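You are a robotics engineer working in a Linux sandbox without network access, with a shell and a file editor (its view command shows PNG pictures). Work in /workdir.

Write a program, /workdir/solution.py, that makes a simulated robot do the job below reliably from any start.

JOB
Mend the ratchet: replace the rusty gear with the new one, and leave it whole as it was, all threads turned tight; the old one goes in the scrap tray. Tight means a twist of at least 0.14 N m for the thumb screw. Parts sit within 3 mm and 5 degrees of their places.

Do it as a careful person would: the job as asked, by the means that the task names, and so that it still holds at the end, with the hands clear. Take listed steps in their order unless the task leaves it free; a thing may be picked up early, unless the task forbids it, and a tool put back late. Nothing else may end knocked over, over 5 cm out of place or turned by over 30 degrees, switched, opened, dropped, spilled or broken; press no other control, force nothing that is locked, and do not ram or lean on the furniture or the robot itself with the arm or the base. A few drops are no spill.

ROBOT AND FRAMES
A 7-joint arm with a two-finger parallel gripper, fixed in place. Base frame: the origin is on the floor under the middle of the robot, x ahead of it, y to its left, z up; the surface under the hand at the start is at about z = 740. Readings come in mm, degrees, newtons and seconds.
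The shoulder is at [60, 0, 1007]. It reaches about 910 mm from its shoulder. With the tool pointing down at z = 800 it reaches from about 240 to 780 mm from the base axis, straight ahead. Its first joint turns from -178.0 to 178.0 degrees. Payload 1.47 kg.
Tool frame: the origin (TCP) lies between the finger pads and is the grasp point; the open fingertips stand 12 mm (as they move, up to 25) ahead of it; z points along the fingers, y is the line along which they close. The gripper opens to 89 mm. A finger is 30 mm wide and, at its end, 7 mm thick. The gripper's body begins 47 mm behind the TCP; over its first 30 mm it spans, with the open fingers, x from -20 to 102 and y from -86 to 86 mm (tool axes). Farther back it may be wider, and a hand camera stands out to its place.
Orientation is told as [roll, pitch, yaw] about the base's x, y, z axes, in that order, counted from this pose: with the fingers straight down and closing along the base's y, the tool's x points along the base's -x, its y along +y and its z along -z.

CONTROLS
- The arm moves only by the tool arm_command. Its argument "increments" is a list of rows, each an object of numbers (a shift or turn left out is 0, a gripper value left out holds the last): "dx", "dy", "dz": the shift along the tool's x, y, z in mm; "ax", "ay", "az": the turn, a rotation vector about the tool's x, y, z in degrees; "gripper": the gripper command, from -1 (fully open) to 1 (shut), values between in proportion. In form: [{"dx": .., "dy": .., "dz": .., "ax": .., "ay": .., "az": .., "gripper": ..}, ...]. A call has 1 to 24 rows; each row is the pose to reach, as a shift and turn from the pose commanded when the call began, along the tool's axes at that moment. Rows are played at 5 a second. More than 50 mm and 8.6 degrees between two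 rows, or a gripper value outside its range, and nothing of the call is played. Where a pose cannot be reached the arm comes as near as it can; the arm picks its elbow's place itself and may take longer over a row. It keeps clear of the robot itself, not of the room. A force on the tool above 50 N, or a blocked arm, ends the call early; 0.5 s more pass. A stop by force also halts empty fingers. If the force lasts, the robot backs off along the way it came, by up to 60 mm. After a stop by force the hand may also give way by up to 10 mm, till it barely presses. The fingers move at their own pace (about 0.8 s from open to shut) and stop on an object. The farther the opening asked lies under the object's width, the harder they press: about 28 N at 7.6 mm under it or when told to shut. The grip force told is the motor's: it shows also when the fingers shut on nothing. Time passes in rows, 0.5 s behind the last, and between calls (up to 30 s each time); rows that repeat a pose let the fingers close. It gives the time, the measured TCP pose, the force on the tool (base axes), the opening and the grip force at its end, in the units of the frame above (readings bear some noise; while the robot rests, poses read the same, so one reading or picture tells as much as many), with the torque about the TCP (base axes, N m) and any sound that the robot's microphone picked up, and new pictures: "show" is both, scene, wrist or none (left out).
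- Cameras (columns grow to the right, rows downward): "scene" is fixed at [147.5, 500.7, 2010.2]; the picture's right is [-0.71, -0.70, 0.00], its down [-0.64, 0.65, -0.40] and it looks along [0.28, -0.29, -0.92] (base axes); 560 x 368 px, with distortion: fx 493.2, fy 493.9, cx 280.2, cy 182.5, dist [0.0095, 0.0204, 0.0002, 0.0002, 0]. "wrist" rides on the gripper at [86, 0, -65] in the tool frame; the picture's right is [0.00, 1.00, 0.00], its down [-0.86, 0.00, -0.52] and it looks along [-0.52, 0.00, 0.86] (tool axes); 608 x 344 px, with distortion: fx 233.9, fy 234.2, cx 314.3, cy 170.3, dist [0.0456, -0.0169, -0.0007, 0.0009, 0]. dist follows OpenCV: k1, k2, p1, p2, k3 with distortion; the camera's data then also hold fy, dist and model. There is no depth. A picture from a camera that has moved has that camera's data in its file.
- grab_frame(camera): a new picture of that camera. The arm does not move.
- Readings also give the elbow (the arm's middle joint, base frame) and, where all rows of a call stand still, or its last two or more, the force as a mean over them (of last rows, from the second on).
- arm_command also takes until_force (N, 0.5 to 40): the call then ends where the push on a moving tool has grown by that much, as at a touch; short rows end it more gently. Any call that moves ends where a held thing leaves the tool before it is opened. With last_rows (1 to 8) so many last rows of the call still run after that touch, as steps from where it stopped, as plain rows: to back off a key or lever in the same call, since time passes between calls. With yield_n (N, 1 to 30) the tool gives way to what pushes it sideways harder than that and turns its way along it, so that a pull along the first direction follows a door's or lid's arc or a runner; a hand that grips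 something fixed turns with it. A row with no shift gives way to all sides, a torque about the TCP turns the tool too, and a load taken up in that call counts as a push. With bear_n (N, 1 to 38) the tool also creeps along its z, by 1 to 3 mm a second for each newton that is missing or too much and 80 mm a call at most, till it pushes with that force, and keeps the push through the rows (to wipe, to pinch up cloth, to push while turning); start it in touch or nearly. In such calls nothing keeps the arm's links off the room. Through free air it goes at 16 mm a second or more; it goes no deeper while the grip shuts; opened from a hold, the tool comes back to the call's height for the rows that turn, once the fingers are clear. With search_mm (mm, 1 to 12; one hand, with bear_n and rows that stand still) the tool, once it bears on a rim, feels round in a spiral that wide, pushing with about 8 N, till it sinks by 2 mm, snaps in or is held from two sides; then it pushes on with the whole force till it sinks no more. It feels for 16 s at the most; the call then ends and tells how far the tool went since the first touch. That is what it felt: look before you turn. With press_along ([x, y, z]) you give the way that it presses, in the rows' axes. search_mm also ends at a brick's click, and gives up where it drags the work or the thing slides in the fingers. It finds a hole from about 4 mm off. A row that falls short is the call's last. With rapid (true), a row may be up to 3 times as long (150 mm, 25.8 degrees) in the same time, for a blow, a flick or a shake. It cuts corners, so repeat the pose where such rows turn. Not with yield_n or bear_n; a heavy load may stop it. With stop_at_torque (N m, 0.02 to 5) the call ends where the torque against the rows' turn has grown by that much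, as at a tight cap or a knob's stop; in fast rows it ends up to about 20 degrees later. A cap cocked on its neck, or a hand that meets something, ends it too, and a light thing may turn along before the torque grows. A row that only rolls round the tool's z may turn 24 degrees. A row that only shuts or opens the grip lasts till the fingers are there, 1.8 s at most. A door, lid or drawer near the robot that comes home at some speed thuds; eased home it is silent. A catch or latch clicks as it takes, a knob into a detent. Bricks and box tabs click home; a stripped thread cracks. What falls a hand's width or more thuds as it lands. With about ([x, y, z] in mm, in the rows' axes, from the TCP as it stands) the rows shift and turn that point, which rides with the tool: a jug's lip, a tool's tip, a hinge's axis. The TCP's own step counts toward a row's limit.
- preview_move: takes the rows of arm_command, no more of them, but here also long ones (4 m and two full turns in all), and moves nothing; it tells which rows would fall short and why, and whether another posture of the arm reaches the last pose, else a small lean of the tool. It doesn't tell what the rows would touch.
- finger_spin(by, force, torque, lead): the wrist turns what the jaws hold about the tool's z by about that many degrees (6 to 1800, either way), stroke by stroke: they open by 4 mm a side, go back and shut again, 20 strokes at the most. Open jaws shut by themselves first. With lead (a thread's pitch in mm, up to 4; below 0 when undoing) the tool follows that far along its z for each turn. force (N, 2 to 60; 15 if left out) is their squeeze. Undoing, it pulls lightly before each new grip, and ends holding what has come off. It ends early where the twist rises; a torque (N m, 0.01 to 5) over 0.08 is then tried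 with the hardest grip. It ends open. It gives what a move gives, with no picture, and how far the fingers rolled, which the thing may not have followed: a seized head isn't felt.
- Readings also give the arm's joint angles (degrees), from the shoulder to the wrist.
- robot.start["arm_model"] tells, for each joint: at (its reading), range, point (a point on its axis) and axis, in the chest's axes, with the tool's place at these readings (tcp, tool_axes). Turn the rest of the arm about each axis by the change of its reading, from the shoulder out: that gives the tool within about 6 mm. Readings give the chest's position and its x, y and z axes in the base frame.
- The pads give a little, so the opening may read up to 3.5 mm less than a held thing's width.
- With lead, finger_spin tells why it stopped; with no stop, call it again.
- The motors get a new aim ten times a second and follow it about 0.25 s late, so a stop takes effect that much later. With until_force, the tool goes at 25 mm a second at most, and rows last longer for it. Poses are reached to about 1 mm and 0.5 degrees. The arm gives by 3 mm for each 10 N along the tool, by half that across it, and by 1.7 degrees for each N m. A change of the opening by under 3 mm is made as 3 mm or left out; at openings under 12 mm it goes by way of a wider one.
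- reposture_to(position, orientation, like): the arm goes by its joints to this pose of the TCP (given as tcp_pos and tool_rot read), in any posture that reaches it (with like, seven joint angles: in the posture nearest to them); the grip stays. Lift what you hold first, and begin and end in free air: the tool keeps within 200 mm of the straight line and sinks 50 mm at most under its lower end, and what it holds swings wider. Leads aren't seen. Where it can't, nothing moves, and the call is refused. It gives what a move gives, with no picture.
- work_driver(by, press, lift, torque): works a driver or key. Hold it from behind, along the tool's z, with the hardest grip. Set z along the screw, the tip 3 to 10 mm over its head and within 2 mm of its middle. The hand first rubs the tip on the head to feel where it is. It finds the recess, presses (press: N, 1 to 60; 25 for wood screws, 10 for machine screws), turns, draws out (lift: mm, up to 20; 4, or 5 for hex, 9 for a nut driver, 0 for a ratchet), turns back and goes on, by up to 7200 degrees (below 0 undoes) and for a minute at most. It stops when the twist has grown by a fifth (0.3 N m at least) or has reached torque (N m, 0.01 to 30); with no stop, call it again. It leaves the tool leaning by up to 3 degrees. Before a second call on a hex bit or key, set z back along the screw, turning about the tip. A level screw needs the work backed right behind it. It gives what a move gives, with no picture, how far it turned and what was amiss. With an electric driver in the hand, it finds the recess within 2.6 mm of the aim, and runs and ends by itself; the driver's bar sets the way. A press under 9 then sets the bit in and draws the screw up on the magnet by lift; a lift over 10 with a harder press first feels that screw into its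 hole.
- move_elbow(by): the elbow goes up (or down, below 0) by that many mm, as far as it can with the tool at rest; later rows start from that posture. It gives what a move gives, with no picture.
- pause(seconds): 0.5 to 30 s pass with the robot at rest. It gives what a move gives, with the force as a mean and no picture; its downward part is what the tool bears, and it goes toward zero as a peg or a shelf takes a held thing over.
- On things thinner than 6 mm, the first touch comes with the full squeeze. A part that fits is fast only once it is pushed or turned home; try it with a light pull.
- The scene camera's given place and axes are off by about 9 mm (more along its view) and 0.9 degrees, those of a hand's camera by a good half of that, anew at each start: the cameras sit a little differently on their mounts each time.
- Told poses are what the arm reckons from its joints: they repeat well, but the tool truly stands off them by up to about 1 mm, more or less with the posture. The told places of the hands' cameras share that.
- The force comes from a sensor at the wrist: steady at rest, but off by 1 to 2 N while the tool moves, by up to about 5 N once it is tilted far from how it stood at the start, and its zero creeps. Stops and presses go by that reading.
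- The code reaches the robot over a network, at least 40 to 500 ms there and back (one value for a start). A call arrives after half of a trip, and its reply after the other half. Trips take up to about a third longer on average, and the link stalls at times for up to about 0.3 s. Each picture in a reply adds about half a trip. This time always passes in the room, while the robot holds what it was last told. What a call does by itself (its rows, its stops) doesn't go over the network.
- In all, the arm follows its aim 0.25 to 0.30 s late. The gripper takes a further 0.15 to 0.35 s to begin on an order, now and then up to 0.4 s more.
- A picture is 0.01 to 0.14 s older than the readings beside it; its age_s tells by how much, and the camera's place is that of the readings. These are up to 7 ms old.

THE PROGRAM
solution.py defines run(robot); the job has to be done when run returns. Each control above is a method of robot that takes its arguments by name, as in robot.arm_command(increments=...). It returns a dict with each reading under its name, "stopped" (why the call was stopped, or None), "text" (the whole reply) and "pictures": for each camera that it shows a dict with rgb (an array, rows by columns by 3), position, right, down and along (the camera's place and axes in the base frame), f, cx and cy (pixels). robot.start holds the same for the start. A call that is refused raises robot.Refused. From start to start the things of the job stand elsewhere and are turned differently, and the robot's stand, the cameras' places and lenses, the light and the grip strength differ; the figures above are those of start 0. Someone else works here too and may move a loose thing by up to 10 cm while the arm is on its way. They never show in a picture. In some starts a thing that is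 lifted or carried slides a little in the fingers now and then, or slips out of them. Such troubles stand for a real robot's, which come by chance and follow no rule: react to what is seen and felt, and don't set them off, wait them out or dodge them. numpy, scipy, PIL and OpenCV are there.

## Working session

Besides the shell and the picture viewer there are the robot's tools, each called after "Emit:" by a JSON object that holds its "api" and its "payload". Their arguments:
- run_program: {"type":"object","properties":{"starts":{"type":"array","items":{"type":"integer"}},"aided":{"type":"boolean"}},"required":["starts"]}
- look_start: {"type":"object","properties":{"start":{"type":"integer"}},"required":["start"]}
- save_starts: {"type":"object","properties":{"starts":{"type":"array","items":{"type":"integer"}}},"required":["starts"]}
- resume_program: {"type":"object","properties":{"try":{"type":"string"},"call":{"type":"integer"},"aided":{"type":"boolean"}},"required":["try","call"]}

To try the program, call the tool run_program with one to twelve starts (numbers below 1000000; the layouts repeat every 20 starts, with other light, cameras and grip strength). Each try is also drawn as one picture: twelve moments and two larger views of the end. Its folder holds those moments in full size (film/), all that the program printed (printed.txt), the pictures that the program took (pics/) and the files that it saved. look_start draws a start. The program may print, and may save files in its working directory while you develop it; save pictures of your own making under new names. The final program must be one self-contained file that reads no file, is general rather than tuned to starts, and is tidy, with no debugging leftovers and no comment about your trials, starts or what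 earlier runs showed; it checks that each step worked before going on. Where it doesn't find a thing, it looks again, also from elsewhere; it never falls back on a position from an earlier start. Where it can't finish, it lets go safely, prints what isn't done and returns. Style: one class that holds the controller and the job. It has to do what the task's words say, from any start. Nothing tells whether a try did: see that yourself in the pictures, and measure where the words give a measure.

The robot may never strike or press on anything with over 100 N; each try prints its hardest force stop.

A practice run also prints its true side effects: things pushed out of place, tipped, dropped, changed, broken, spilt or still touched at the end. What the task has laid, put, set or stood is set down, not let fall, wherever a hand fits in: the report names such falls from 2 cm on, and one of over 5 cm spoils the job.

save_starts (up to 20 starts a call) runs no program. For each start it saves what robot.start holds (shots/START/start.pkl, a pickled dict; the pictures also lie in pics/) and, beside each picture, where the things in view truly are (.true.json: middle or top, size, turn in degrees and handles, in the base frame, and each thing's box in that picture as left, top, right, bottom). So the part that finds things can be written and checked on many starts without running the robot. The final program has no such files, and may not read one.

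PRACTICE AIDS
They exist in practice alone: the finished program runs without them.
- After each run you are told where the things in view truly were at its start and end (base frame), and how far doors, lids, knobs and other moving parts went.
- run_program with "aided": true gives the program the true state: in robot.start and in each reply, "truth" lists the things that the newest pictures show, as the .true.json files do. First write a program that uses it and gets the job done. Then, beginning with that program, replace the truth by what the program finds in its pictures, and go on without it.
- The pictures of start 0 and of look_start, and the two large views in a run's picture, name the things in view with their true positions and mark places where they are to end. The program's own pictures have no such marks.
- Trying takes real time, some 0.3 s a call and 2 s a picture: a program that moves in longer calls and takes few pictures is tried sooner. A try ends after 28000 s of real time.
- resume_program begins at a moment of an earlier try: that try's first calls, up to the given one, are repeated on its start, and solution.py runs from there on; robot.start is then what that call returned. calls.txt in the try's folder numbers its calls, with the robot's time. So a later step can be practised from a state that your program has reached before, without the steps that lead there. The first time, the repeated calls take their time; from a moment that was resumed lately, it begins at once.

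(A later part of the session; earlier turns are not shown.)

```bash
cd /workdir && cat p1_head.py
```

```text
"""Mends the ratchet: the rusty gear goes in the scrap tray, the new one takes its place.

Lengths are in mm and angles in degrees. A pose on the bench is (x, y, turn). The ratchet's
own frame has its origin on the gear's axis and its x along the handle.
"""
from contextlib import suppress
from itertools import chain, product
from types import SimpleNamespace

import cv2
import numpy as np
from scipy.optimize import least_squares
from scipy.spatial.transform import Rotation

# The hand.
FULL_OPENING = 88.8
TIP_REACH = ((0, 21, 29, 40, 60, 88.8), (24.4, 25.2, 25.1, 24.2, 21.1, 12.4))  # by opening
FINGERS_DOWN = np.diag([-1.0, 1.0, -1.0])
HAND = np.diag([1.0, -1.0, -1.0])  # the hand's axes in the tool's: x toward the camera, z up
SHOULDER, ARM_LENGTH, WRIST_OUT, WRIST_UP = np.array([60.0, 0, 1007]), 635.0, 76.0, 247.0
MOUNT_SPREAD = np.array([8, 8, 12, 1, 1, 1.0])  # how far the hand camera may sit off its place

# The parts. Heights count from the bench, or from the part's foot where it can be moved.
BENCH_Z = 740.0
BODY_TOP, POCKET_FLOOR = 38.0, 19.0
SCREW_PLACES = (52.0, -42.0)
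SCREW_LENGTH, SCREW_SEAT, PITCH = 40.0, 31.0, 1.0
PLATE, BOSS_TOP, BOSS = 5.0, 14.6, 39.0
WHEEL_TOP, GEAR_TOP = 18.0, 55.0
HOLDER_AT, HOLDER_TOP, HOLDER_HOLES = (195.0, -115.0), 20.0, (30.0, -30.0)
TRAY_FLOOR = 4.0
THREAD, THREAD_START = 12.0, 37.0  # a screw's thread length; its foot's height as the thread takes
TIGHT, MOST_TWIST = 0.22, 0.4  # N m; the job asks for 0.14 at least
MOST_LEAN = 62.0  # of the tool near the bench, with the camera on top
CLEAR = 80.0  # a carried part's foot passes over everything at this height

# Places in the ratchet's frame: for pictures from high up, and for putting things down.
LOOKOUTS = ((-20, -60), (-170, -70), (150, -130), (300, -130))
FAR_LOOKOUTS = ((-320, -150), (-80, -230), (460, -120), (100, 20))
PARKING = ((190, -210), (340, -210), (50, -220))

# Rough colours, for the sketches that the parts are searched by.
BENCH, WOOD, DARK_WOOD = (118, 90, 68), (158, 122, 74), (100, 76, 46)
RED, DARK_RED, BRASS, DARK_BRASS = (175, 55, 52), (115, 32, 30), (205, 170, 70), (105, 70, 15)
STEEL, DARK_STEEL, BLACKENED = (205, 203, 200), (85, 70, 55), (84, 82, 86)
RUST, DARK_RUST, HOLE = (125, 75, 55), (65, 40, 30), (30, 22, 15)
GROUNDS = {TRAY_FLOOR: RED, POCKET_FLOOR: STEEL, THREAD_START: BLACKENED}  # round a foot so high


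# ---------------------------------------------------------------- geometry

def wrap(angle, period=360.0):
    return (angle + period / 2) % period - period / 2


def turned(angle):
    c, s = np.cos(np.radians(angle)), np.sin(np.radians(angle))
    return np.array([[c, -s], [s, c]])


def placed(pose, points):
    """Where points given in a part's own frame lie on the bench."""
    return np.asarray(points, float) @ turned(pose[2]).T + pose[:2]


def within(pose, points):
    """Points on the bench, in a part's own frame."""
    return (np.asarray(points, float) - pose[:2]) @ turned(pose[2])


def at_height(points, z):
    points = np.asarray(points, float)
    return np.concatenate([points, np.full(points.shape[:-1] + (1,), z)], -1)


def bearing(vector):
    return np.degrees(np.arctan2(vector[1], vector[0]))


def leaning(tilt, toward):
    """The rotation vector that tilts the upright toward a bearing."""
    return np.r_[turned(toward) @ (0, tilt), 0]


def tool_axes(yaw, lean=(0, 0, 0)):
    """The tool pointing down at this yaw, then leant by a rotation vector in the base's axes."""
    return rotation(lean) @ rotation((0, 0, yaw)) @ FINGERS_DOWN


def yaw_and_lean(axes):
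    yaw = bearing(-axes[:, 0])
    return yaw, Rotation.from_matrix(axes @ tool_axes(yaw).T).as_rotvec(degrees=True)


def rotation(vector):
    return Rotation.from_rotvec(vector, degrees=True).as_matrix()


def tip_reach(opening):
    return float(np.interp(opening, *TIP_REACH))


def hand_points(width, opening):
    """Points on the hand's underside in the tool's axes, for fingers that shut down to a width."""
    tip, gap = tip_reach(width), opening / 2
    finger = [(width / 2 + 2, tip), (gap, tip), (gap + 7, tip), (gap + 13, 5), (gap + 26, -22)]
    return np.array([(x, side * y, z) for x in (-15, -7, 0, 7, 15) for y, z in finger for side in (-1, 1)]
                    + [(x, y, -47) for x in (-20, 20) for y in np.linspace(-86, 86, 12)]
                    + [(x, y, -47) for x in (45, 75, 102) for y in (-25, -8, 8, 25)])


def overreach(place, axes=FINGERS_DOWN):
    """How much too far off a pose is for the tool; below 0 if within reach."""
    x, y, z = place - WRIST_UP * axes[:, 2] - SHOULDER
    return np.hypot(np.hypot(x, y) - WRIST_OUT, z) - ARM_LENGTH


def reachable(place, axes=FINGERS_DOWN):
    """The point, drawn in toward the robot as far as the tool needs to get there."""
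    place = np.array(place, float)
    while overreach(place, axes) > 0:
        place[:2] *= 0.995
    return place


def disc(x, y, radius, count=24):
    a = np.arange(count) * 2 * np.pi / count
    return np.c_[x + radius * np.cos(a), y + radius * np.sin(a)]


def box(x0, x1, y0, y1):
    return np.array([[x0, y0], [x1, y0], [x1, y1], [x0, y1]], float)


def hull(*shapes):
    points = np.vstack(shapes)
    return points[cv2.convexHull(points.astype(np.float32), returnPoints=False).ravel()]


def inside(shape, points, margin):
    """Which points lie within a margin round a convex, anticlockwise outline."""
    sides = np.roll(shape, -1, axis=0) - shape
    normals = np.c_[sides[:, 1], -sides[:, 0]] / np.linalg.norm(sides, axis=1, keepdims=True)
    return (points[..., :2] @ normals.T < (shape * normals).sum(1) + margin).all(-1)


def rim(shape, height, count, contrast=0):
    """Edge points along an anticlockwise outline.

    Each is a row of x, y, height, outward normal, contrast and rise. The contrast is 1 where the
    inside is the brighter, -1 where it is the darker, else 0. The rise is 1 on an upright edge.
    """
    ring = np.vstack([shape, shape[:1]])
    sides = np.diff(ring, axis=0)
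    lengths = np.linalg.norm(sides, axis=1)
    ends = np.r_[0, np.cumsum(lengths)]
    along = (np.arange(count) + 0.5) / count * ends[-1]
    side = np.searchsorted(ends, along) - 1
    way = sides[side] / lengths[side, None]
    points = ring[side] + way * (along - ends[side])[:, None]
    return np.c_[points, np.full(count, height), way[:, 1], -way[:, 0], [[contrast, 0]] * count]


def facing(edges, least):
    """The part of a rim that faces along x, where the hand camera is."""
    return edges[edges[:, 3] > least]


def placed_rim(edges, pose, foot):
    return np.c_[placed(pose, edges[:, :2]), edges[:, 2] + foot,
                 edges[:, 3:5] @ turned(pose[2]).T, edges[:, 5:]]


def raised(sketch, by):
    return [(shape, low + by, high + by, side, top) for shape, low, high, side, top in sketch]


def corners(sketch):
    return np.vstack([at_height(shape, z) for shape, *heights, _, _ in sketch for z in heights])


def outline(sketch, eye):
    """The edges of a sketch that show from an eye in its own frame."""
    rows = []
    for shape, low, high, *_ in sketch:
        rows += [rim(shape, z, int(cv2.arcLength(np.float32(shape), True) / 3)) for z in {low, high}]
        ahead, aside = -within((*eye[:2], bearing(eye)), shape).T
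        for corner in shape[np.argsort(np.arctan2(aside, ahead))[[0, -1]]]:
            outward = corner / np.linalg.norm(corner)
            rows += [[*corner, z, *outward, 0, 1] for z in np.arange(low + 1, high, 2)]
    edges = np.vstack(rows)
    rays = (eye - edges[:, :3]) / np.linalg.norm(eye - edges[:, :3], axis=1, keepdims=True)
    points = edges[:, None, :3] + np.geomspace(1.5, 50, 10)[:, None] * rays[:, None]
    hidden = [inside(shape, points, -0.6) & (low < points[..., 2]) & (points[..., 2] < high)
              for shape, low, high, *_ in sketch]
    return edges[~np.any(hidden, axis=(0, 2))]


def stances(tilts, step, turns):
    """Ways to lie: the axes for each tilt, toward bearings all round, at each turn."""
    return [rotation(leaning(tilt, toward)) @ rotation((0, 0, turn)) for tilt in tilts
            for toward in range(0, 360, step if tilt % 180 else 360) for turn in turns]


# ---------------------------------------------------------------- models of the parts
# A sketch is a list of prisms (outline, bottom, top, side colour, top colour), drawn in order.

PLATE_SHAPE = hull(disc(-42, 0, 11.1, 72), disc(0, 0, 32.9, 72), disc(52, 0, 15.6, 72))

COVER_SKETCH = [(PLATE_SHAPE, 0, PLATE, HOLE, BLACKENED),
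                (disc(0, 0, BOSS / 2), PLATE, BOSS_TOP, HOLE, BLACKENED),
                (disc(0, 0, 14.8), BOSS_TOP, BOSS_TOP, DARK_STEEL, DARK_STEEL)]
HEAD_SKETCH = ([(box(-75, 110, -50, 50), 0, 12, DARK_WOOD, WOOD),
                (PLATE_SHAPE, 12, BODY_TOP, DARK_WOOD, DARK_WOOD)]
               + raised(COVER_SKETCH, BODY_TOP)
               + [(box(-9.5, 9.5, -9.5, 9.5), 53, 73, DARK_RUST, RUST)]
               + [(disc(x, 0, 10), 59, 71, DARK_BRASS, BRASS) for x in SCREW_PLACES])
RATCHET_SKETCH = ([(box(-75, 415, -50, 50), 0, 12, DARK_WOOD, WOOD),
                   (box(65, 280, -11, 11), 25, 25, BLACKENED, BLACKENED),
                   (box(65, 280, -5, 5), 32, 32, STEEL, STEEL),
                   (box(280, 398, -13, 13), 26, 30, DARK_RED, RED)] + HEAD_SKETCH[1:])
HOLDER_SKETCH = ([(box(-50, 50, -16, 16), 0, HOLDER_TOP, DARK_WOOD, WOOD),
                  (disc(0, 0, 3.5), HOLDER_TOP, HOLDER_TOP, STEEL, STEEL)]
                 + [(disc(x, 0, 3.8), HOLDER_TOP, HOLDER_TOP, HOLE, HOLE) for x in HOLDER_HOLES])
GEAR_SKETCH = [(disc(0, 0, 21.6), 0, WHEEL_TOP, DARK_STEEL, STEEL),
               (disc(0, 0, 13.5), WHEEL_TOP, 34, DARK_STEEL, STEEL),
               (box(-9.5, 9.5, -9.5, 9.5), 34, 53, DARK_STEEL, DARK_STEEL),
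               (box(-8, 8, -8, 8), GEAR_TOP, GEAR_TOP, STEEL, STEEL)]
OLD_GEAR_SKETCH = [prism[:3] + (DARK_RUST, RUST) for prism in GEAR_SKETCH]
SCREW_SKETCH = [(disc(0, 0, 2.9), 0, THREAD, DARK_BRASS, DARK_BRASS),
                (disc(0, 0, 6.05), THREAD, 28, DARK_BRASS, DARK_BRASS),
                (disc(0, 0, 10.2), 28, SCREW_LENGTH, DARK_BRASS, BRASS)]
TRAY_SKETCH = [(box(-70, 70, -55, 55), 0, 25, DARK_RED, DARK_RED),
               (box(-60, 60, -45, 45), 12, 12, RED, RED)]

# What the hand has to keep off, as outlines and heights. The leaflet leans back from its lower edge.
RATCHET_BLOCKS = [(box(-75, 415, -50, 50), 12), (PLATE_SHAPE, BODY_TOP), (box(60, 400, -12, 12), 37),
                  (box(-12, 12, -46, 46), 30), (box(-67, -50, -11, 11), 30), (box(325, 355, -28, 28), 30)]
LEAFLET_BLOCKS = [(box(-250, 450, 0.7 * z - 3, 200), z + 20) for z in range(0, 260, 20)]
HOLDER_BLOCKS = [(box(-50, 50, -16, 16), HOLDER_TOP)]
TRAY_BLOCKS = ([(box(-70, 70, y - 3, y + 3), 25) for y in (-52, 52)]
               + [(box(x - 3, x + 3, -55, 55), 25) for x in (-67, 67)])

HOLDER_EDGES = np.vstack([rim(box(-49.8, 49.8, -15.9, 15.9), HOLDER_TOP, 80, 1)]
                         + [rim(disc(x, 0, 3.85), HOLDER_TOP, 12, -1) for x in HOLDER_HOLES])
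COVER_EDGES = np.vstack([rim(PLATE_SHAPE, PLATE, 110), rim(disc(0, 0, 19.45, 72), BOSS_TOP, 30),
                         rim(disc(0, 0, 14.8, 72), BOSS_TOP, 30)])
HEAD_EDGES = np.vstack([placed_rim(COVER_EDGES, (0, 0, 0), BODY_TOP)]
                       + [rim(disc(x, 0, 9.6, 60), SCREW_SEAT + SCREW_LENGTH, 30)
                          for x in SCREW_PLACES])
LOOSE_COVER_EDGES = np.vstack([COVER_EDGES] + [rim(disc(x, 0, 3.75), PLATE, 16) for x in SCREW_PLACES])
BODY_EDGES = np.vstack([rim(PLATE_SHAPE, BODY_TOP, 110, 1), rim(disc(0, 0, 22.75, 72), BODY_TOP, 40)]
                       + [rim(disc(x, 0, 3.4), BODY_TOP, 14, -1) for x in SCREW_PLACES])
GEAR_EDGES = np.vstack([rim(disc(0, 0, 21.5, 72), WHEEL_TOP, 60, 1),
                        rim(box(-7.55, 7.55, -7.55, 7.55), GEAR_TOP, 40, 1)])
OLD_GEAR_EDGES = rim(disc(0, 0, 21.5, 72), WHEEL_TOP, 60)
SCREW_EDGES = rim(disc(0, 0, 9.6, 60), SCREW_LENGTH, 40)
HELD_SCREW_EDGES = np.vstack([SCREW_EDGES, facing(rim(disc(0, 0, 10.1, 60), 28.2, 40), 0.45),
                              facing(rim(disc(0, 0, 6.1, 60), 12, 30), 0.1),
                              facing(rim(disc(0, 0, 2.7, 60), 0, 24), 0.1)])
HELD_GEAR_EDGES = np.vstack([facing(rim(disc(0, 0, 21.3, 72), z, 60), 0.3) for z in (0, WHEEL_TOP)]
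                            + [rim(box(-7.55, 7.55, -7.55, 7.55), GEAR_TOP, 40)])

# A loose part has its models and these figures:
#   share    of its edges that has to show       period   the turn after which it looks the same
#   width    at which it is gripped              hold     the tool's height over its foot then
#   stances  the ways it may lie after a fall    sides    heights and widths for a grip from the side
#   breadth  that such a grip has to clear       slack    the tilt from which it rights itself
SCREW = dict(sketch=SCREW_SKETCH, edges=SCREW_EDGES, held_edges=HELD_SCREW_EDGES,
             share=0.6, period=1, width=21.0, hold=50.0,
             stances=stances((0, 35, 75, 110, 180), 15, [0]),
             sides=[(34, 21.0)], breadth=21, slack=0)
COVER = dict(sketch=COVER_SKETCH, edges=LOOSE_COVER_EDGES, held_edges=LOOSE_COVER_EDGES,
             share=0.6, period=360, width=40.0, hold=30.5,
             stances=stances((0, 20), 60, range(0, 360, 10)), sides=[])
NEW_GEAR = dict(sketch=GEAR_SKETCH, edges=GEAR_EDGES, held_edges=HELD_GEAR_EDGES,
                share=0.6, period=90, width=19.0, hold=61.0,
                stances=stances((0, 30, 65, 108, 130), 15, (0, 45)),
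                sides=[(9, 44.0), (48, 22.0)], breadth=44, slack=28)
OLD_GEAR = dict(NEW_GEAR, sketch=OLD_GEAR_SKETCH, edges=OLD_GEAR_EDGES, held_edges=None, share=0.3)


def loose_part(name, model, **more):
    """A part and where it was last known: its foot's pose and height, and its lean.

    It is astray when it has to be sought.
    """
    return SimpleNamespace(name=name, pose=None, foot=0.0, lean=np.zeros(3), astray=False,
                           length=corners(model["sketch"])[:, 2].max(), **model, **more)


def note_upright(part, pose, foot, astray=False):
    part.pose, part.foot, part.lean, part.astray = pose, foot, np.zeros(3), astray


# ---------------------------------------------------------------- pictures

def make_view(picture):
    """A picture with its camera's told place; `free` marks the pixels that show the bench."""
    left, _, right = np.linalg.svd(np.array([picture[k] for k in ("right", "down", "along")]).T)
    rgb = np.ascontiguousarray(picture["rgb"], np.uint8)
    view = SimpleNamespace(
        rgb=rgb, smooth=cv2.GaussianBlur(rgb.astype(np.float32), (0, 0), 0.7),
        free=np.ones(rgb.shape[:2], np.uint8),
        told_place=np.array(picture["position"], float), told_axes=left @ right,
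        focal=np.array([picture["f"], picture.get("fy", picture["f"])]),
        centre=np.array([picture["cx"], picture["cy"]]),
        lens=np.array(picture.get("dist", np.zeros(5)), float))
    return mounted(view, np.zeros(6))


def mounted(view, mount):
    """Corrects the view's camera by a shift and a turn in its own axes."""
    view.place = view.told_place + view.told_axes @ mount[:3]
    view.axes = view.told_axes @ rotation(mount[3:])
    return view


def seen_from(view, place, axes):
    """The view with its camera given in another frame."""
    return SimpleNamespace(**{**vars(view), "place": (view.place - place) @ axes,
                              "axes": axes.T @ view.axes})


def hide(view, points):
    """Marks the pixels that a thing with these corners covers."""
    cv2.fillConvexPoly(view.free, np.round(hull(project(view, points))).astype(np.int32), 0)


def hide_fingers(view, tcp, axes, opening):
    """Marks the pixels that the hand's own fingers cover."""
    near, tip = opening / 2 - 1.5, tip_reach(opening) + 1.5
    finger = ((near, tip), (near + 11, tip), (near, -25), (near + 30, -25))
    for side in (-1, 1):
        hide(view, tcp + np.array([(x, side * y, z) for x in (-17, 17) for y, z in finger]) @ axes.T)
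    view.free[int(project(view, tcp + axes @ (17, 0, -22))[1]):] = 0
    return view


def white_areas(view, size):
    """The pixels of wide white things, such as the arm and the leaflet."""
    lab = cv2.cvtColor(view.smooth.astype(np.uint8), cv2.COLOR_RGB2LAB).astype(float)
    white = (np.hypot(lab[..., 1] - 128, lab[..., 2] - 128) < 0.09 * lab[..., 0]) & (lab[..., 0] > 110)
    white = cv2.morphologyEx(white.astype(np.uint8), cv2.MORPH_OPEN, np.ones((size, size), np.uint8))
    return cv2.dilate(white, np.ones((5, 5), np.uint8))


def project(view, points):
    """Pixels of points in the base frame; far outside the picture for those out of view."""
    local = (np.asarray(points, float) - view.place) @ view.axes
    depth = np.maximum(local[..., 2], 1.0)
    x, y = local[..., 0] / depth, local[..., 1] / depth
    square = x * x + y * y
    k1, k2, p1, p2, k3 = view.lens
    r = np.minimum(square, 2.6)
    gain = 1 + r * (k1 + r * (k2 + r * k3))
    bent = np.stack([x * gain + 2 * p1 * x * y + p2 * (square + 2 * x * x),
                     y * gain + 2 * p2 * x * y + p1 * (square + 2 * y * y)], -1)
    return np.where(local[..., 2:] > 1, np.clip(bent, -9, 9), 9) * view.focal + view.centre


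def sample(image, pixels, how=cv2.INTER_LINEAR):
    pixels = pixels.astype(np.float32)
    return cv2.remap(image, pixels[..., 0], pixels[..., 1], how)


def plan_grid(pose, low, high, grain):
    """Points on the bench that fill a rectangle in a pose's frame."""
    steps = (np.arange(a, b, grain) + grain / 2 for a, b in zip(low, high))
    return placed(pose, np.stack(np.meshgrid(*steps), -1))


def plan_view(view, pose, low, high, grain, z):
    """The picture laid flat on the level z over such a rectangle, and what of it is seen."""
    pixels = project(view, at_height(plan_grid(pose, low, high, grain), z))
    return sample(view.rgb, pixels), sample(view.free, pixels, cv2.INTER_NEAREST) > 0


def shades(rgb):
    """Lightness and two colour channels, weighed so that shadows count for less."""
    return cv2.cvtColor(rgb, cv2.COLOR_RGB2LAB).astype(np.float32) * np.float32([0.4, 1, 1])


def draw_sketch(sketch, eye, level, grain, ground):
    """The sketch as seen from an eye in its own frame, laid flat on a level, and its corner."""
    def flat(shape, height):
        return eye[:2] + (shape - eye[:2]) * (eye[2] - level) / (eye[2] - height)

    faces, margin = [], 4 + 3 * grain
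    for shape, low, high, side, top in sketch:
        faces += [(hull(flat(shape, low), flat(shape, high)), side), (flat(shape, high), top)]
    points = np.vstack([face for face, _ in faces])
    corner = points.min(0) - margin
    size = np.ceil((points.max(0) + margin - corner) / grain).astype(int)
    image = np.full((size[1] * 3, size[0] * 3, 3), ground, np.uint8)
    for face, colour in faces:
        cv2.fillPoly(image, [np.round((face - corner) / grain * 3 - 0.5).astype(np.int32)], colour)
    image = cv2.resize(image, tuple(size), interpolation=cv2.INTER_AREA)
    return cv2.GaussianBlur(image, (0, 0), 0.8), corner


def match(view, sketch, foot, centre, half, grain, turns, ground=BENCH):
    """The best likeness to the sketch within `half` of a place, and the pose that has it."""
    level = np.median([prism[2] for prism in sketch])
    best = (-1.0, np.r_[centre[:2], 0.0])
    for turn in turns:
        frame = np.r_[centre[:2], turn]
        eye = np.r_[within(frame, view.place[:2]), view.place[2] - foot]
        drawing, corner = draw_sketch(sketch, eye, level, grain, ground)
        far = corner + np.array(drawing.shape[1::-1]) * grain
        image, seen = plan_view(view, frame, corner - half, far + half, grain, foot + level)
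        if seen.sum() < drawing.size / 8:
            continue
        image[~seen] = np.median(image[seen], axis=0)
        scores = cv2.matchTemplate(shades(image), shades(drawing), cv2.TM_CCOEFF_NORMED)
        _, score, _, where = cv2.minMaxLoc(scores)
        if score > best[0]:
            best = (score, np.r_[placed(frame, np.array(where) * grain - half), turn])
    return best


def search(view, sketch, foot, centre, half, grain, turns, tile):
    """Matches tile by tile over a wide square; gives (likeness, pose) pairs, the best first."""
    steps = np.arange(-half + tile, half + tile, 2 * tile)
    tiles = [centre[:2] + np.array([x, y]) for x in steps for y in steps]
    found = [match(view, sketch, foot, at, 1.15 * tile, grain, turns) for at in tiles]
    return sorted(found, key=lambda pair: -pair[0])


def project_edges(view, edges):
    """The pixels of edge points, and the direction in which each edge runs there."""
    pixels = project(view, edges[:, :3])
    tangents = np.where(edges[:, 6:], (0, 0, 1), np.c_[-edges[:, 4], edges[:, 3], edges[:, 6]])
    along = project(view, edges[:, :3] + 0.3 * tangents) - pixels
    return pixels, along / (np.linalg.norm(along, axis=1, keepdims=True) + 1e-9)


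def find_edges(view, edges, reach):
    """For each model point the nearby edge in the picture: pixel, normal, in view, found."""
    points, normals, contrast = edges[:, :3], at_height(edges[:, 3:5], 0), edges[:, 5]
    pixels, along = project_edges(view, edges)
    across = np.c_[-along[:, 1], along[:, 0]]
    across *= np.sign(((project(view, points + 0.3 * normals) - pixels) * across).sum(1))[:, None]
    steps = np.arange(-reach - 1, reach + 1.01, 0.5)
    lines = pixels[:, None] + steps[:, None] * across[:, None]
    visible = sample(view.free, lines, cv2.INTER_NEAREST).all(1)
    profile = sum(sample(view.smooth, lines + k * along[:, None], cv2.INTER_CUBIC)
                  for k in (-1, 0, 1)) / 3
    change = profile[:, 2:] - profile[:, :-2]
    strength = np.linalg.norm(change, axis=2)
    steps = steps[1:-1]
    peak = np.zeros(strength.shape, bool)
    peak[:, 1:-1] = (strength[:, 1:-1] >= strength[:, 2:]) & (strength[:, 1:-1] >= strength[:, :-2])
    peak &= contrast[:, None] * change.sum(2) <= 0
    merit = strength * peak * np.exp(-0.5 * (steps / reach) ** 2)
    best = np.clip(merit.argmax(1), 1, len(steps) - 2)
    before, top, after = (strength[np.arange(len(best)), best + k] for k in (-1, 0, 1))
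    fine = np.clip(0.25 * (before - after) / np.minimum(before - 2 * top + after, -1e-6), -0.5, 0.5)
    found = visible & (merit.max(1) > 4)
    return pixels + (steps[best] + fine)[:, None] * across, across, visible, found


def agreement(view, edges):
    """The share of the model's visible points that have an edge within a pixel."""
    pixels, across, visible, found = find_edges(view, edges, 2)
    gaps = ((project(view, edges[:, :3]) - pixels) * across).sum(1)[found]
    return (np.abs(gaps) < 1).sum() / max(visible.sum(), len(visible) / 3)


def fit_edges(scene, guess, spread, reaches=(5, 3, 2)):
    """Adjusts unknowns till the models lie on the pictures' edges.

    scene(unknowns) gives (view, edges) pairs. Returns the unknowns and each pair's agreement.
    """
    unknowns, stiffness = np.array(guess, float), 1 / np.maximum(spread, 1e-3) ** 2
    for reach in reaches:
        marks = [find_edges(view, edges, reach) for view, edges in scene(unknowns)]

        def gaps(x):
            return [((project(view, edges[:, :3]) - pixels) * across).sum(1)[found]
                    for (view, edges), (pixels, across, _, found) in zip(scene(x), marks)]

        gap = np.concatenate(gaps(unknowns))
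        slopes = np.array([np.concatenate(gaps(unknowns + nudge)) - gap
                           for nudge in 0.01 * np.eye(len(guess))]) / 0.01
        step = np.zeros(len(guess))
        for tolerance in np.geomspace(reach, reach / 4, 8):
            weighed = slopes / (1 + ((gap + step @ slopes) / tolerance) ** 2)
            step = -np.linalg.solve(weighed @ slopes.T + np.diag(stiffness),
                                    weighed @ gap + stiffness * (unknowns - guess))
        unknowns = unknowns + step
    return unknowns, [agreement(view, edges) for view, edges in scene(unknowns)]


def fit_pose(views, edges, foot, guess):
    """The pose of one part that stands on a known level, and how well its edges agree."""
    pose, shares = fit_edges(lambda x: [(view, placed_rim(edges, x, foot)) for view in views],
                             guess, np.full(3, 8.0), (5, 4, 3, 2))
    return pose, float(np.mean(shares))


def changes(before, after, frame, level):
    """Places where two rounds of pictures from the same poses differ."""
    low, high, grain, near = np.array([-330, -330]), (470, 180), 2, np.ones((3, 3), np.uint8)
    grid, total, weight = plan_grid(frame, low, high, grain), 0, 1e-20
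    for pair in zip(before, after):
        images, masks = zip(*(plan_view(view, frame, low, high, grain, level) for view in pair))
        seen = cv2.erode(np.uint8(masks[0] & masks[1]), near, iterations=3) > 0
        old, new = (np.sqrt(cv2.GaussianBlur(np.float32(image), (0, 0), 1)) for image in images)
        new *= np.median(old[seen], axis=0) / np.median(new[seen], axis=0)
        beyond = np.maximum(np.maximum(new - cv2.dilate(old, near), cv2.erode(old, near) - new), 0)
        trust = seen / (((grid - pair[1].place[:2]) ** 2).sum(2) + 100 ** 2) ** 3
        total, weight = total + trust * np.linalg.norm(beyond, axis=2), weight + trust
    difference, places = cv2.GaussianBlur(np.minimum(total / weight, 2), (0, 0), 4), []
    while difference.max() > 0.35 and len(places) < 25:
        places.append(grid.reshape(-1, 2)[difference.argmax()])
        difference[np.linalg.norm(grid - places[-1], axis=2) < 45] = 0
    return places


def edge_maps(view):
    """How clear an edge each pixel has, for eight directions, as one tall picture."""
    right, down = (cv2.Sobel(np.sqrt(view.smooth), -1, *way) / 8 for way in ((1, 0), (0, 1)))
    slopes = [np.linalg.norm(down * np.cos(angle) - right * np.sin(angle), axis=2)
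              for angle in np.arange(8) * np.pi / 8]
    maps = [np.clip((slopes[k] - slopes[k - 4]) / 0.15, 0, 1) * view.free for k in range(8)]
    return cv2.GaussianBlur(np.float32(np.vstack(maps)), (0, 0), 1)


def likely_poses(views, part, centre):
    """The best foot and axes for each of a part's stances near a point of the bench, best first."""
    steps, up = np.arange(-40, 41, 2.5), np.array([0, 0, 15.0])
    places = centre + np.stack(np.meshgrid(steps, steps, np.arange(0, 41, 4)), -1).reshape(-1, 3)
    points = corners(part.sketch)
    feet = [-np.r_[axes[:2] @ points.mean(0), (points @ axes[2]).min()] for axes in part.stances]
    scores = np.zeros((len(feet), len(places)), np.float32)
    for view in views:
        maps, pixels = edge_maps(view), project(view, places + up)
        slopes = [project(view, places + up + way) - pixels for way in np.eye(3)]
        columns, rows = np.float32(slopes + [pixels]).T
        for score, foot, axes in zip(scores, feet, part.stances):
            local = seen_from(view, centre + foot, axes)
            edges = outline(part.sketch, local.place)
            layer = np.round(bearing(project_edges(local, edges)[1].T) / 22.5) % 8
            offsets = np.float32(at_height(edges[:, :3] @ axes.T + foot - up, 1)).T
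            score += cv2.remap(maps, columns @ offsets, rows @ offsets + np.float32(layer * len(view.rgb)),
                               cv2.INTER_NEAREST).mean(1)
    return [(places[scores[k].argmax()] + feet[k], part.stances[k]) for k in np.argsort(-scores.max(1))]


def fit_free_pose(views, sketch, foot, axes):
    """How well a sketch that may lie any way fits the pictures, and its foot and axes then."""
    middle = corners(sketch).mean(0)

    def moved(x):
        now = axes @ rotation(x[3:])
        return foot + x[:3] + (axes - now) @ middle, now

    for reaches in ((5, 4), (4, 3), (3, 2)):
        outlines = [outline(sketch, (view.place - foot) @ axes) for view in views]
        step, shares = fit_edges(lambda x: zip((seen_from(view, *moved(x)) for view in views), outlines),
                                 np.zeros(6), np.repeat([5.0, 10.0], 3), reaches)
        foot, axes = moved(step)
    return np.mean(shares), foot, axes
```

```bash
cd /workdir && cat p2_ctrl.py
```

```text
# ---------------------------------------------------------------- the robot and its job

class RatchetMender:
    def __init__(self, robot):
        self.robot = robot
        self.troubles = (RuntimeError, ValueError, cv2.error, robot.Refused)
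        self.mount = np.zeros(6)
        self.bench = BENCH_Z
        self.ratchet = self.holder = self.tray = self.leaflet = self.first_views = None
        self.screws = [loose_part(f"the {end} thumb screw", SCREW, seat=seat, hole=hole)
                       for end, seat, hole in zip(("inner", "outer"), SCREW_PLACES, HOLDER_HOLES)]
        self.cover = loose_part("the cover", COVER)
        self.old_gear = loose_part("the rusty gear", OLD_GEAR)
        self.new_gear = loose_part("the new gear", NEW_GEAR)
        self.parts = self.screws + [self.cover, self.old_gear, self.new_gear]
        self.part, self.width = None, 0.0  # what the hand holds, and at which opening
        self.held = self.seen = np.zeros(6)  # its foot and tilt in the hand: as reckoned, as pictured
        self.read(robot.start)
        view = make_view(robot.start["pictures"]["wrist"])
        self.eye_place = (view.told_place - self.tcp) @ self.axes
        self.eye_axes = self.axes.T @ view.told_axes

    # ------------------------------------------------------------ moving

    def read(self, reply):
        """Takes in a reply. The aim, the pose last commanded, is only known through readings."""
        self.now = reply
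        self.tcp = self.aim = np.array(reply["tcp_pos"], float)
        self.axes = self.aim_axes = self.goal_axes = (
            Rotation.from_euler("xyz", reply["tool_rot"], degrees=True).as_matrix() @ FINGERS_DOWN)
        self.opening = reply["gripper_width"]
        return reply

    @property
    def yaw(self):
        return yaw_and_lean(self.goal_axes)[0]

    @property
    def height(self):
        return self.tcp[2] - self.bench

    def wrist_after(self, swing, place):
        """The last joint's angle after a swing in yaw and a move to a place."""
        return self.now["joint angles"][6] - swing + wrap(bearing(place) - bearing(self.tcp))

    def move(self, place, axes=None, opening=None, step=35, rest=0, **stops):
        """Moves in a straight line, turning the way the wrist allows. True if stopped on the way."""
        start, axes = self.aim, self.goal_axes if axes is None else axes
        (yaw0, lean0), (yaw, lean) = yaw_and_lean(self.aim_axes), yaw_and_lean(axes)
        swing = wrap(yaw - yaw0)
        if abs(swing) > 10:
            swing = min((swing - 360, swing, swing + 360), key=lambda s: abs(self.wrist_after(s, place)))
        count = int(max(np.linalg.norm(place - start) / step,
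                        np.hypot(swing, np.linalg.norm(lean - lean0)) / 8)) + 1
        poses = [(start + f * (place - start), tool_axes(yaw0 + f * swing, lean0 + f * (lean - lean0)))
                 for f in np.r_[np.arange(1, count + 1) / count, np.ones(rest)]]
        stopped = any(self.play(poses[first:first + 20], opening, **stops)
                      for first in range(0, len(poses), 20))
        if not stopped or np.linalg.norm(axes - self.axes) < 0.05:
            self.goal_axes = axes
        return stopped

    def row(self, place, axes):
        """A pose as the controller takes it."""
        shift = self.aim_axes.T @ (place - self.aim)
        turn = Rotation.from_matrix(self.aim_axes.T @ axes).as_rotvec(degrees=True)
        return dict(zip(("dx", "dy", "dz", "ax", "ay", "az"), map(float, np.r_[shift, turn])))

    def in_reach(self, *poses):
        return "would fall short" not in self.robot.preview_move(increments=[self.row(*p) for p in poses])

    def play(self, poses, opening=None, **stops):
        """Sends poses as one call. True if it was stopped; raises if the arm fell short."""
        rows = [self.row(*pose) for pose in poses]
        if opening is not None:
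            rows[0]["gripper"] = float(np.clip(1 - 2 * opening / FULL_OPENING, -1, 1))
        reply = self.read(self.robot.arm_command(increments=rows, **stops))
        if reply["stopped"] or "bear_n" in stops:
            return bool(reply["stopped"])
        place, axes = poses[-1]
        turn_left = Rotation.from_matrix(axes @ self.axes.T).as_rotvec(degrees=True)
        short = np.linalg.norm(place - self.tcp) > 6 or np.linalg.norm(turn_left) > 3
        if short and "out of reach" in reply["text"]:
            raise RuntimeError("the arm can't reach a pose that the job needs")
        self.aim, self.aim_axes = (place + self.tcp) / 2, rotation(turn_left / 2) @ self.axes
        self.goal_axes = axes
        return False

    def settle(self, place, axes=None, **options):
        """Moves, then corrects till the readings agree with the goal. True if stopped on the way."""
        axes = self.goal_axes if axes is None else axes
        for _ in range(4):
            if self.move(place, axes, rest=1, **options):
                return True
            askew = np.degrees(Rotation.from_matrix(axes @ self.axes.T).magnitude())
            if np.linalg.norm(self.tcp[:2] - place[:2]) < 0.4 and askew < 0.35:
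                break
        return False

    def grip(self, opening):
        """Moves only the fingers, and waits for them."""
        axes = self.goal_axes
        self.play([(self.aim, self.aim_axes)], opening)
        self.goal_axes = axes

    def over(self, place, height):
        """The point at a height above the bench, over a place."""
        return np.r_[place[:2], self.bench + height]

    def rise(self, height, **options):
        """Goes straight up, if the tool is lower than this above the bench."""
        if self.height < height - 2:
            self.move(reachable(self.over(self.aim, height), self.goal_axes), **options)

    def travel(self, place, height, yaw, opening=None):
        """Goes to a point, staying above everything on the bench on the way."""
        clear = max(height, 115)
        self.rise(min(clear, 180))
        self.move(reachable(self.over(place, clear)), tool_axes(yaw), opening, rest=int(clear == height))
        if height < clear:
            self.move(self.over(place, height), rest=1)

    def along(self, quarter=1):
        """The yaw that puts the camera on the handle's side (1), behind (2) or on the head's (3)."""
        return self.ratchet[2] + 90 + 90 * quarter

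    # ------------------------------------------------------------ looking

    def picture(self, camera):
        return self.robot.grab_frame(camera=camera)["pictures"][camera]

    def look(self):
        """A picture from the hand. Its camera's place also tells where the tool has come to rest."""
        view = mounted(make_view(self.picture("wrist")), self.mount)
        self.axes = view.told_axes @ self.eye_axes.T
        self.tcp = view.told_place - self.axes @ self.eye_place
        return hide_fingers(view, self.tcp, self.axes, self.opening)

    def look_at(self, place, height, yaw, back=0.0):
        """A picture from over a place, with the fingers `back` mm past it so the camera is nearer."""
        if abs(self.now["joint angles"][2]) > 60:  # the elbow has wandered off to one side
            self.stand_over(bearing(self.tcp), self.yaw)
        self.travel(reachable(self.over(place[:2] + turned(yaw) @ (back, 0), height)), height, yaw,
                    FULL_OPENING)
        return self.look()

    def stand_over(self, direction, yaw):
        """Takes up the elbow-up posture, high over the near side of the bench."""
        place = self.over(turned(direction) @ (430, 0), 310)
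        self.rise(260)
        like = [direction, -10, 0, 115, 0, 75, wrap(180 - yaw + direction)]
        try:
            self.read(self.robot.reposture_to(position=list(place), orientation=[0, 0, wrap(yaw)],
                                              like=like))
        except self.robot.Refused:
            self.move(place, tool_axes(yaw))
        self.grip(FULL_OPENING)

    def ratchet_in(self, views):
        """The ratchet's rough pose in the clearest of some pictures, or None."""
        found = []
        for view in views:
            view.free[white_areas(view, 15) > 0] = 0
            rough = search(view, RATCHET_SKETCH, self.bench, np.array([400.0, 0]), 750, 6,
                           np.arange(0, 360, 5), 250)
            found += [match(view, RATCHET_SKETCH, self.bench, pose, 24, 3, pose[2] + np.arange(-4, 5))
                      for _, pose in rough[:5]]
        score, pose = max(found, key=lambda pair: pair[0])
        return pose if score > 0.5 else None

    def find_ratchet(self):
        """Finds the ratchet and the screw holder roughly; looks from elsewhere if need be."""
        pictures = self.robot.start["pictures"]
        views = [make_view(pictures["scene"]),
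                 hide_fingers(make_view(pictures["wrist"]), self.tcp, self.axes, self.opening)]
        for direction in (0, -40, 40, -80, 80, 0):
            self.ratchet = self.ratchet_in(views)
            if self.ratchet is not None and self.close_in():
                return
            self.stand_over(direction, direction + 15)
            views = [make_view(self.picture("scene")), self.look()]
        raise RuntimeError("the ratchet and the screw holder are nowhere in sight")

    def close_in(self):
        """Looks down on the ratchet. True if its head and the screw holder can be made out."""
        self.stand_over(bearing(placed(self.ratchet, (60, 0))), self.along())
        for place in ((190, -70), (130, -140), (240, 0)):
            view, turn = self.look_at(placed(self.ratchet, place), 290, self.along()), self.ratchet[2]
            head_score, head = match(view, HEAD_SKETCH, self.bench, self.ratchet, 60, 2,
                                     turn + np.arange(-6, 7, 2))
            holder_score, holder = match(view, HOLDER_SKETCH, self.bench, placed(self.ratchet, HOLDER_AT),
                                         90, 2, turn + np.arange(-10, 11, 2))
            self.say('find', head_score, holder_score, head, holder)
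            if head_score > 0.4 and holder_score > 0.55:
                self.ratchet, self.holder = head, holder
                return True
        return False

    def measure(self):
        """Finds the holder, the ratchet and the hand camera's true mount from views all round."""
        holder_views, head_views = [], []
        for quarter, shift, height in ((1, (-20, 25), 100), (2, (45, -20), 100), (3, (20, 25), 100)):
            holder_views.append(self.look_at(placed(self.holder, shift), height, self.along(quarter)))
        for quarter, shift, height in ((3, (45, -25), 135), (2, (-10, -15), 120), (1, (-25, -25), 135)):
            head_views.append(self.look_at(placed(self.ratchet, shift), height, self.along(quarter)))
        parts = ((holder_views, HOLDER_SKETCH, HOLDER_EDGES, slice(0, 3)),
                 (head_views, HEAD_SKETCH, HEAD_EDGES, slice(3, 6)))
        guess = np.r_[self.holder, self.ratchet, self.mount]
        spread = np.r_[np.full(6, 20.0), MOUNT_SPREAD]
        marks = []
        for views, sketch, edges, part in parts:
            for view in views:
                score, pose = match(view, sketch, self.bench, guess[part], 36, 1.2,
                                    guess[part][2] + np.arange(-8, 9, 2))
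                self.say('  match', score, pose)
                if score > 0.4:
                    points = placed_rim(edges[::10], pose, self.bench)[:, :3]
                    marks.append((view, edges[::10], part, project(view, points)))

        def misfit(x):
            return np.concatenate([(x - guess) / spread] + [
                (project(mounted(view, x[6:]), placed_rim(edges, x[part], self.bench)[:, :3])
                 - pixels).ravel() / 10 for view, edges, part, pixels in marks])

        def scene(x):
            return [(mounted(view, x[6:]), placed_rim(edges, x[part], self.bench))
                    for views, _, edges, part in parts for view in views]

        rough = least_squares(misfit, guess, loss="soft_l1").x
        x, shares = fit_edges(scene, rough, spread, (10, 7, 5, 3, 2))
        self.say('measure', rough, x, np.array(shares))
        if np.median(shares) < 0.6:
            raise RuntimeError("the views of the ratchet don't agree")
        self.holder, self.ratchet, self.mount = x[:3], x[3:6], x[6:]
        self.feel_bench()
        x, _ = fit_edges(scene, np.r_[x[:6], self.mount], spread)
        self.holder, self.ratchet, self.mount = x[:3], x[3:6], x[6:]
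        self.say('measured', x, self.bench)

    def feel_bench(self):
        """Touches the holder's top. Views from above can't tell its height from the camera's."""
        place, level = placed(self.holder, (30, 0)), HOLDER_TOP + tip_reach(0)
        self.travel(place, level + 22, self.along(), opening=0)
        if not self.move(self.over(place, level - 20), step=2.5, until_force=3):
            raise RuntimeError("the holder isn't where it was seen")
        higher = self.tcp[2] - level - self.bench
        self.bench += higher
        self.move(self.over(place, level + 20))
        self.mount[:3] += higher * self.look().told_axes[2]
```

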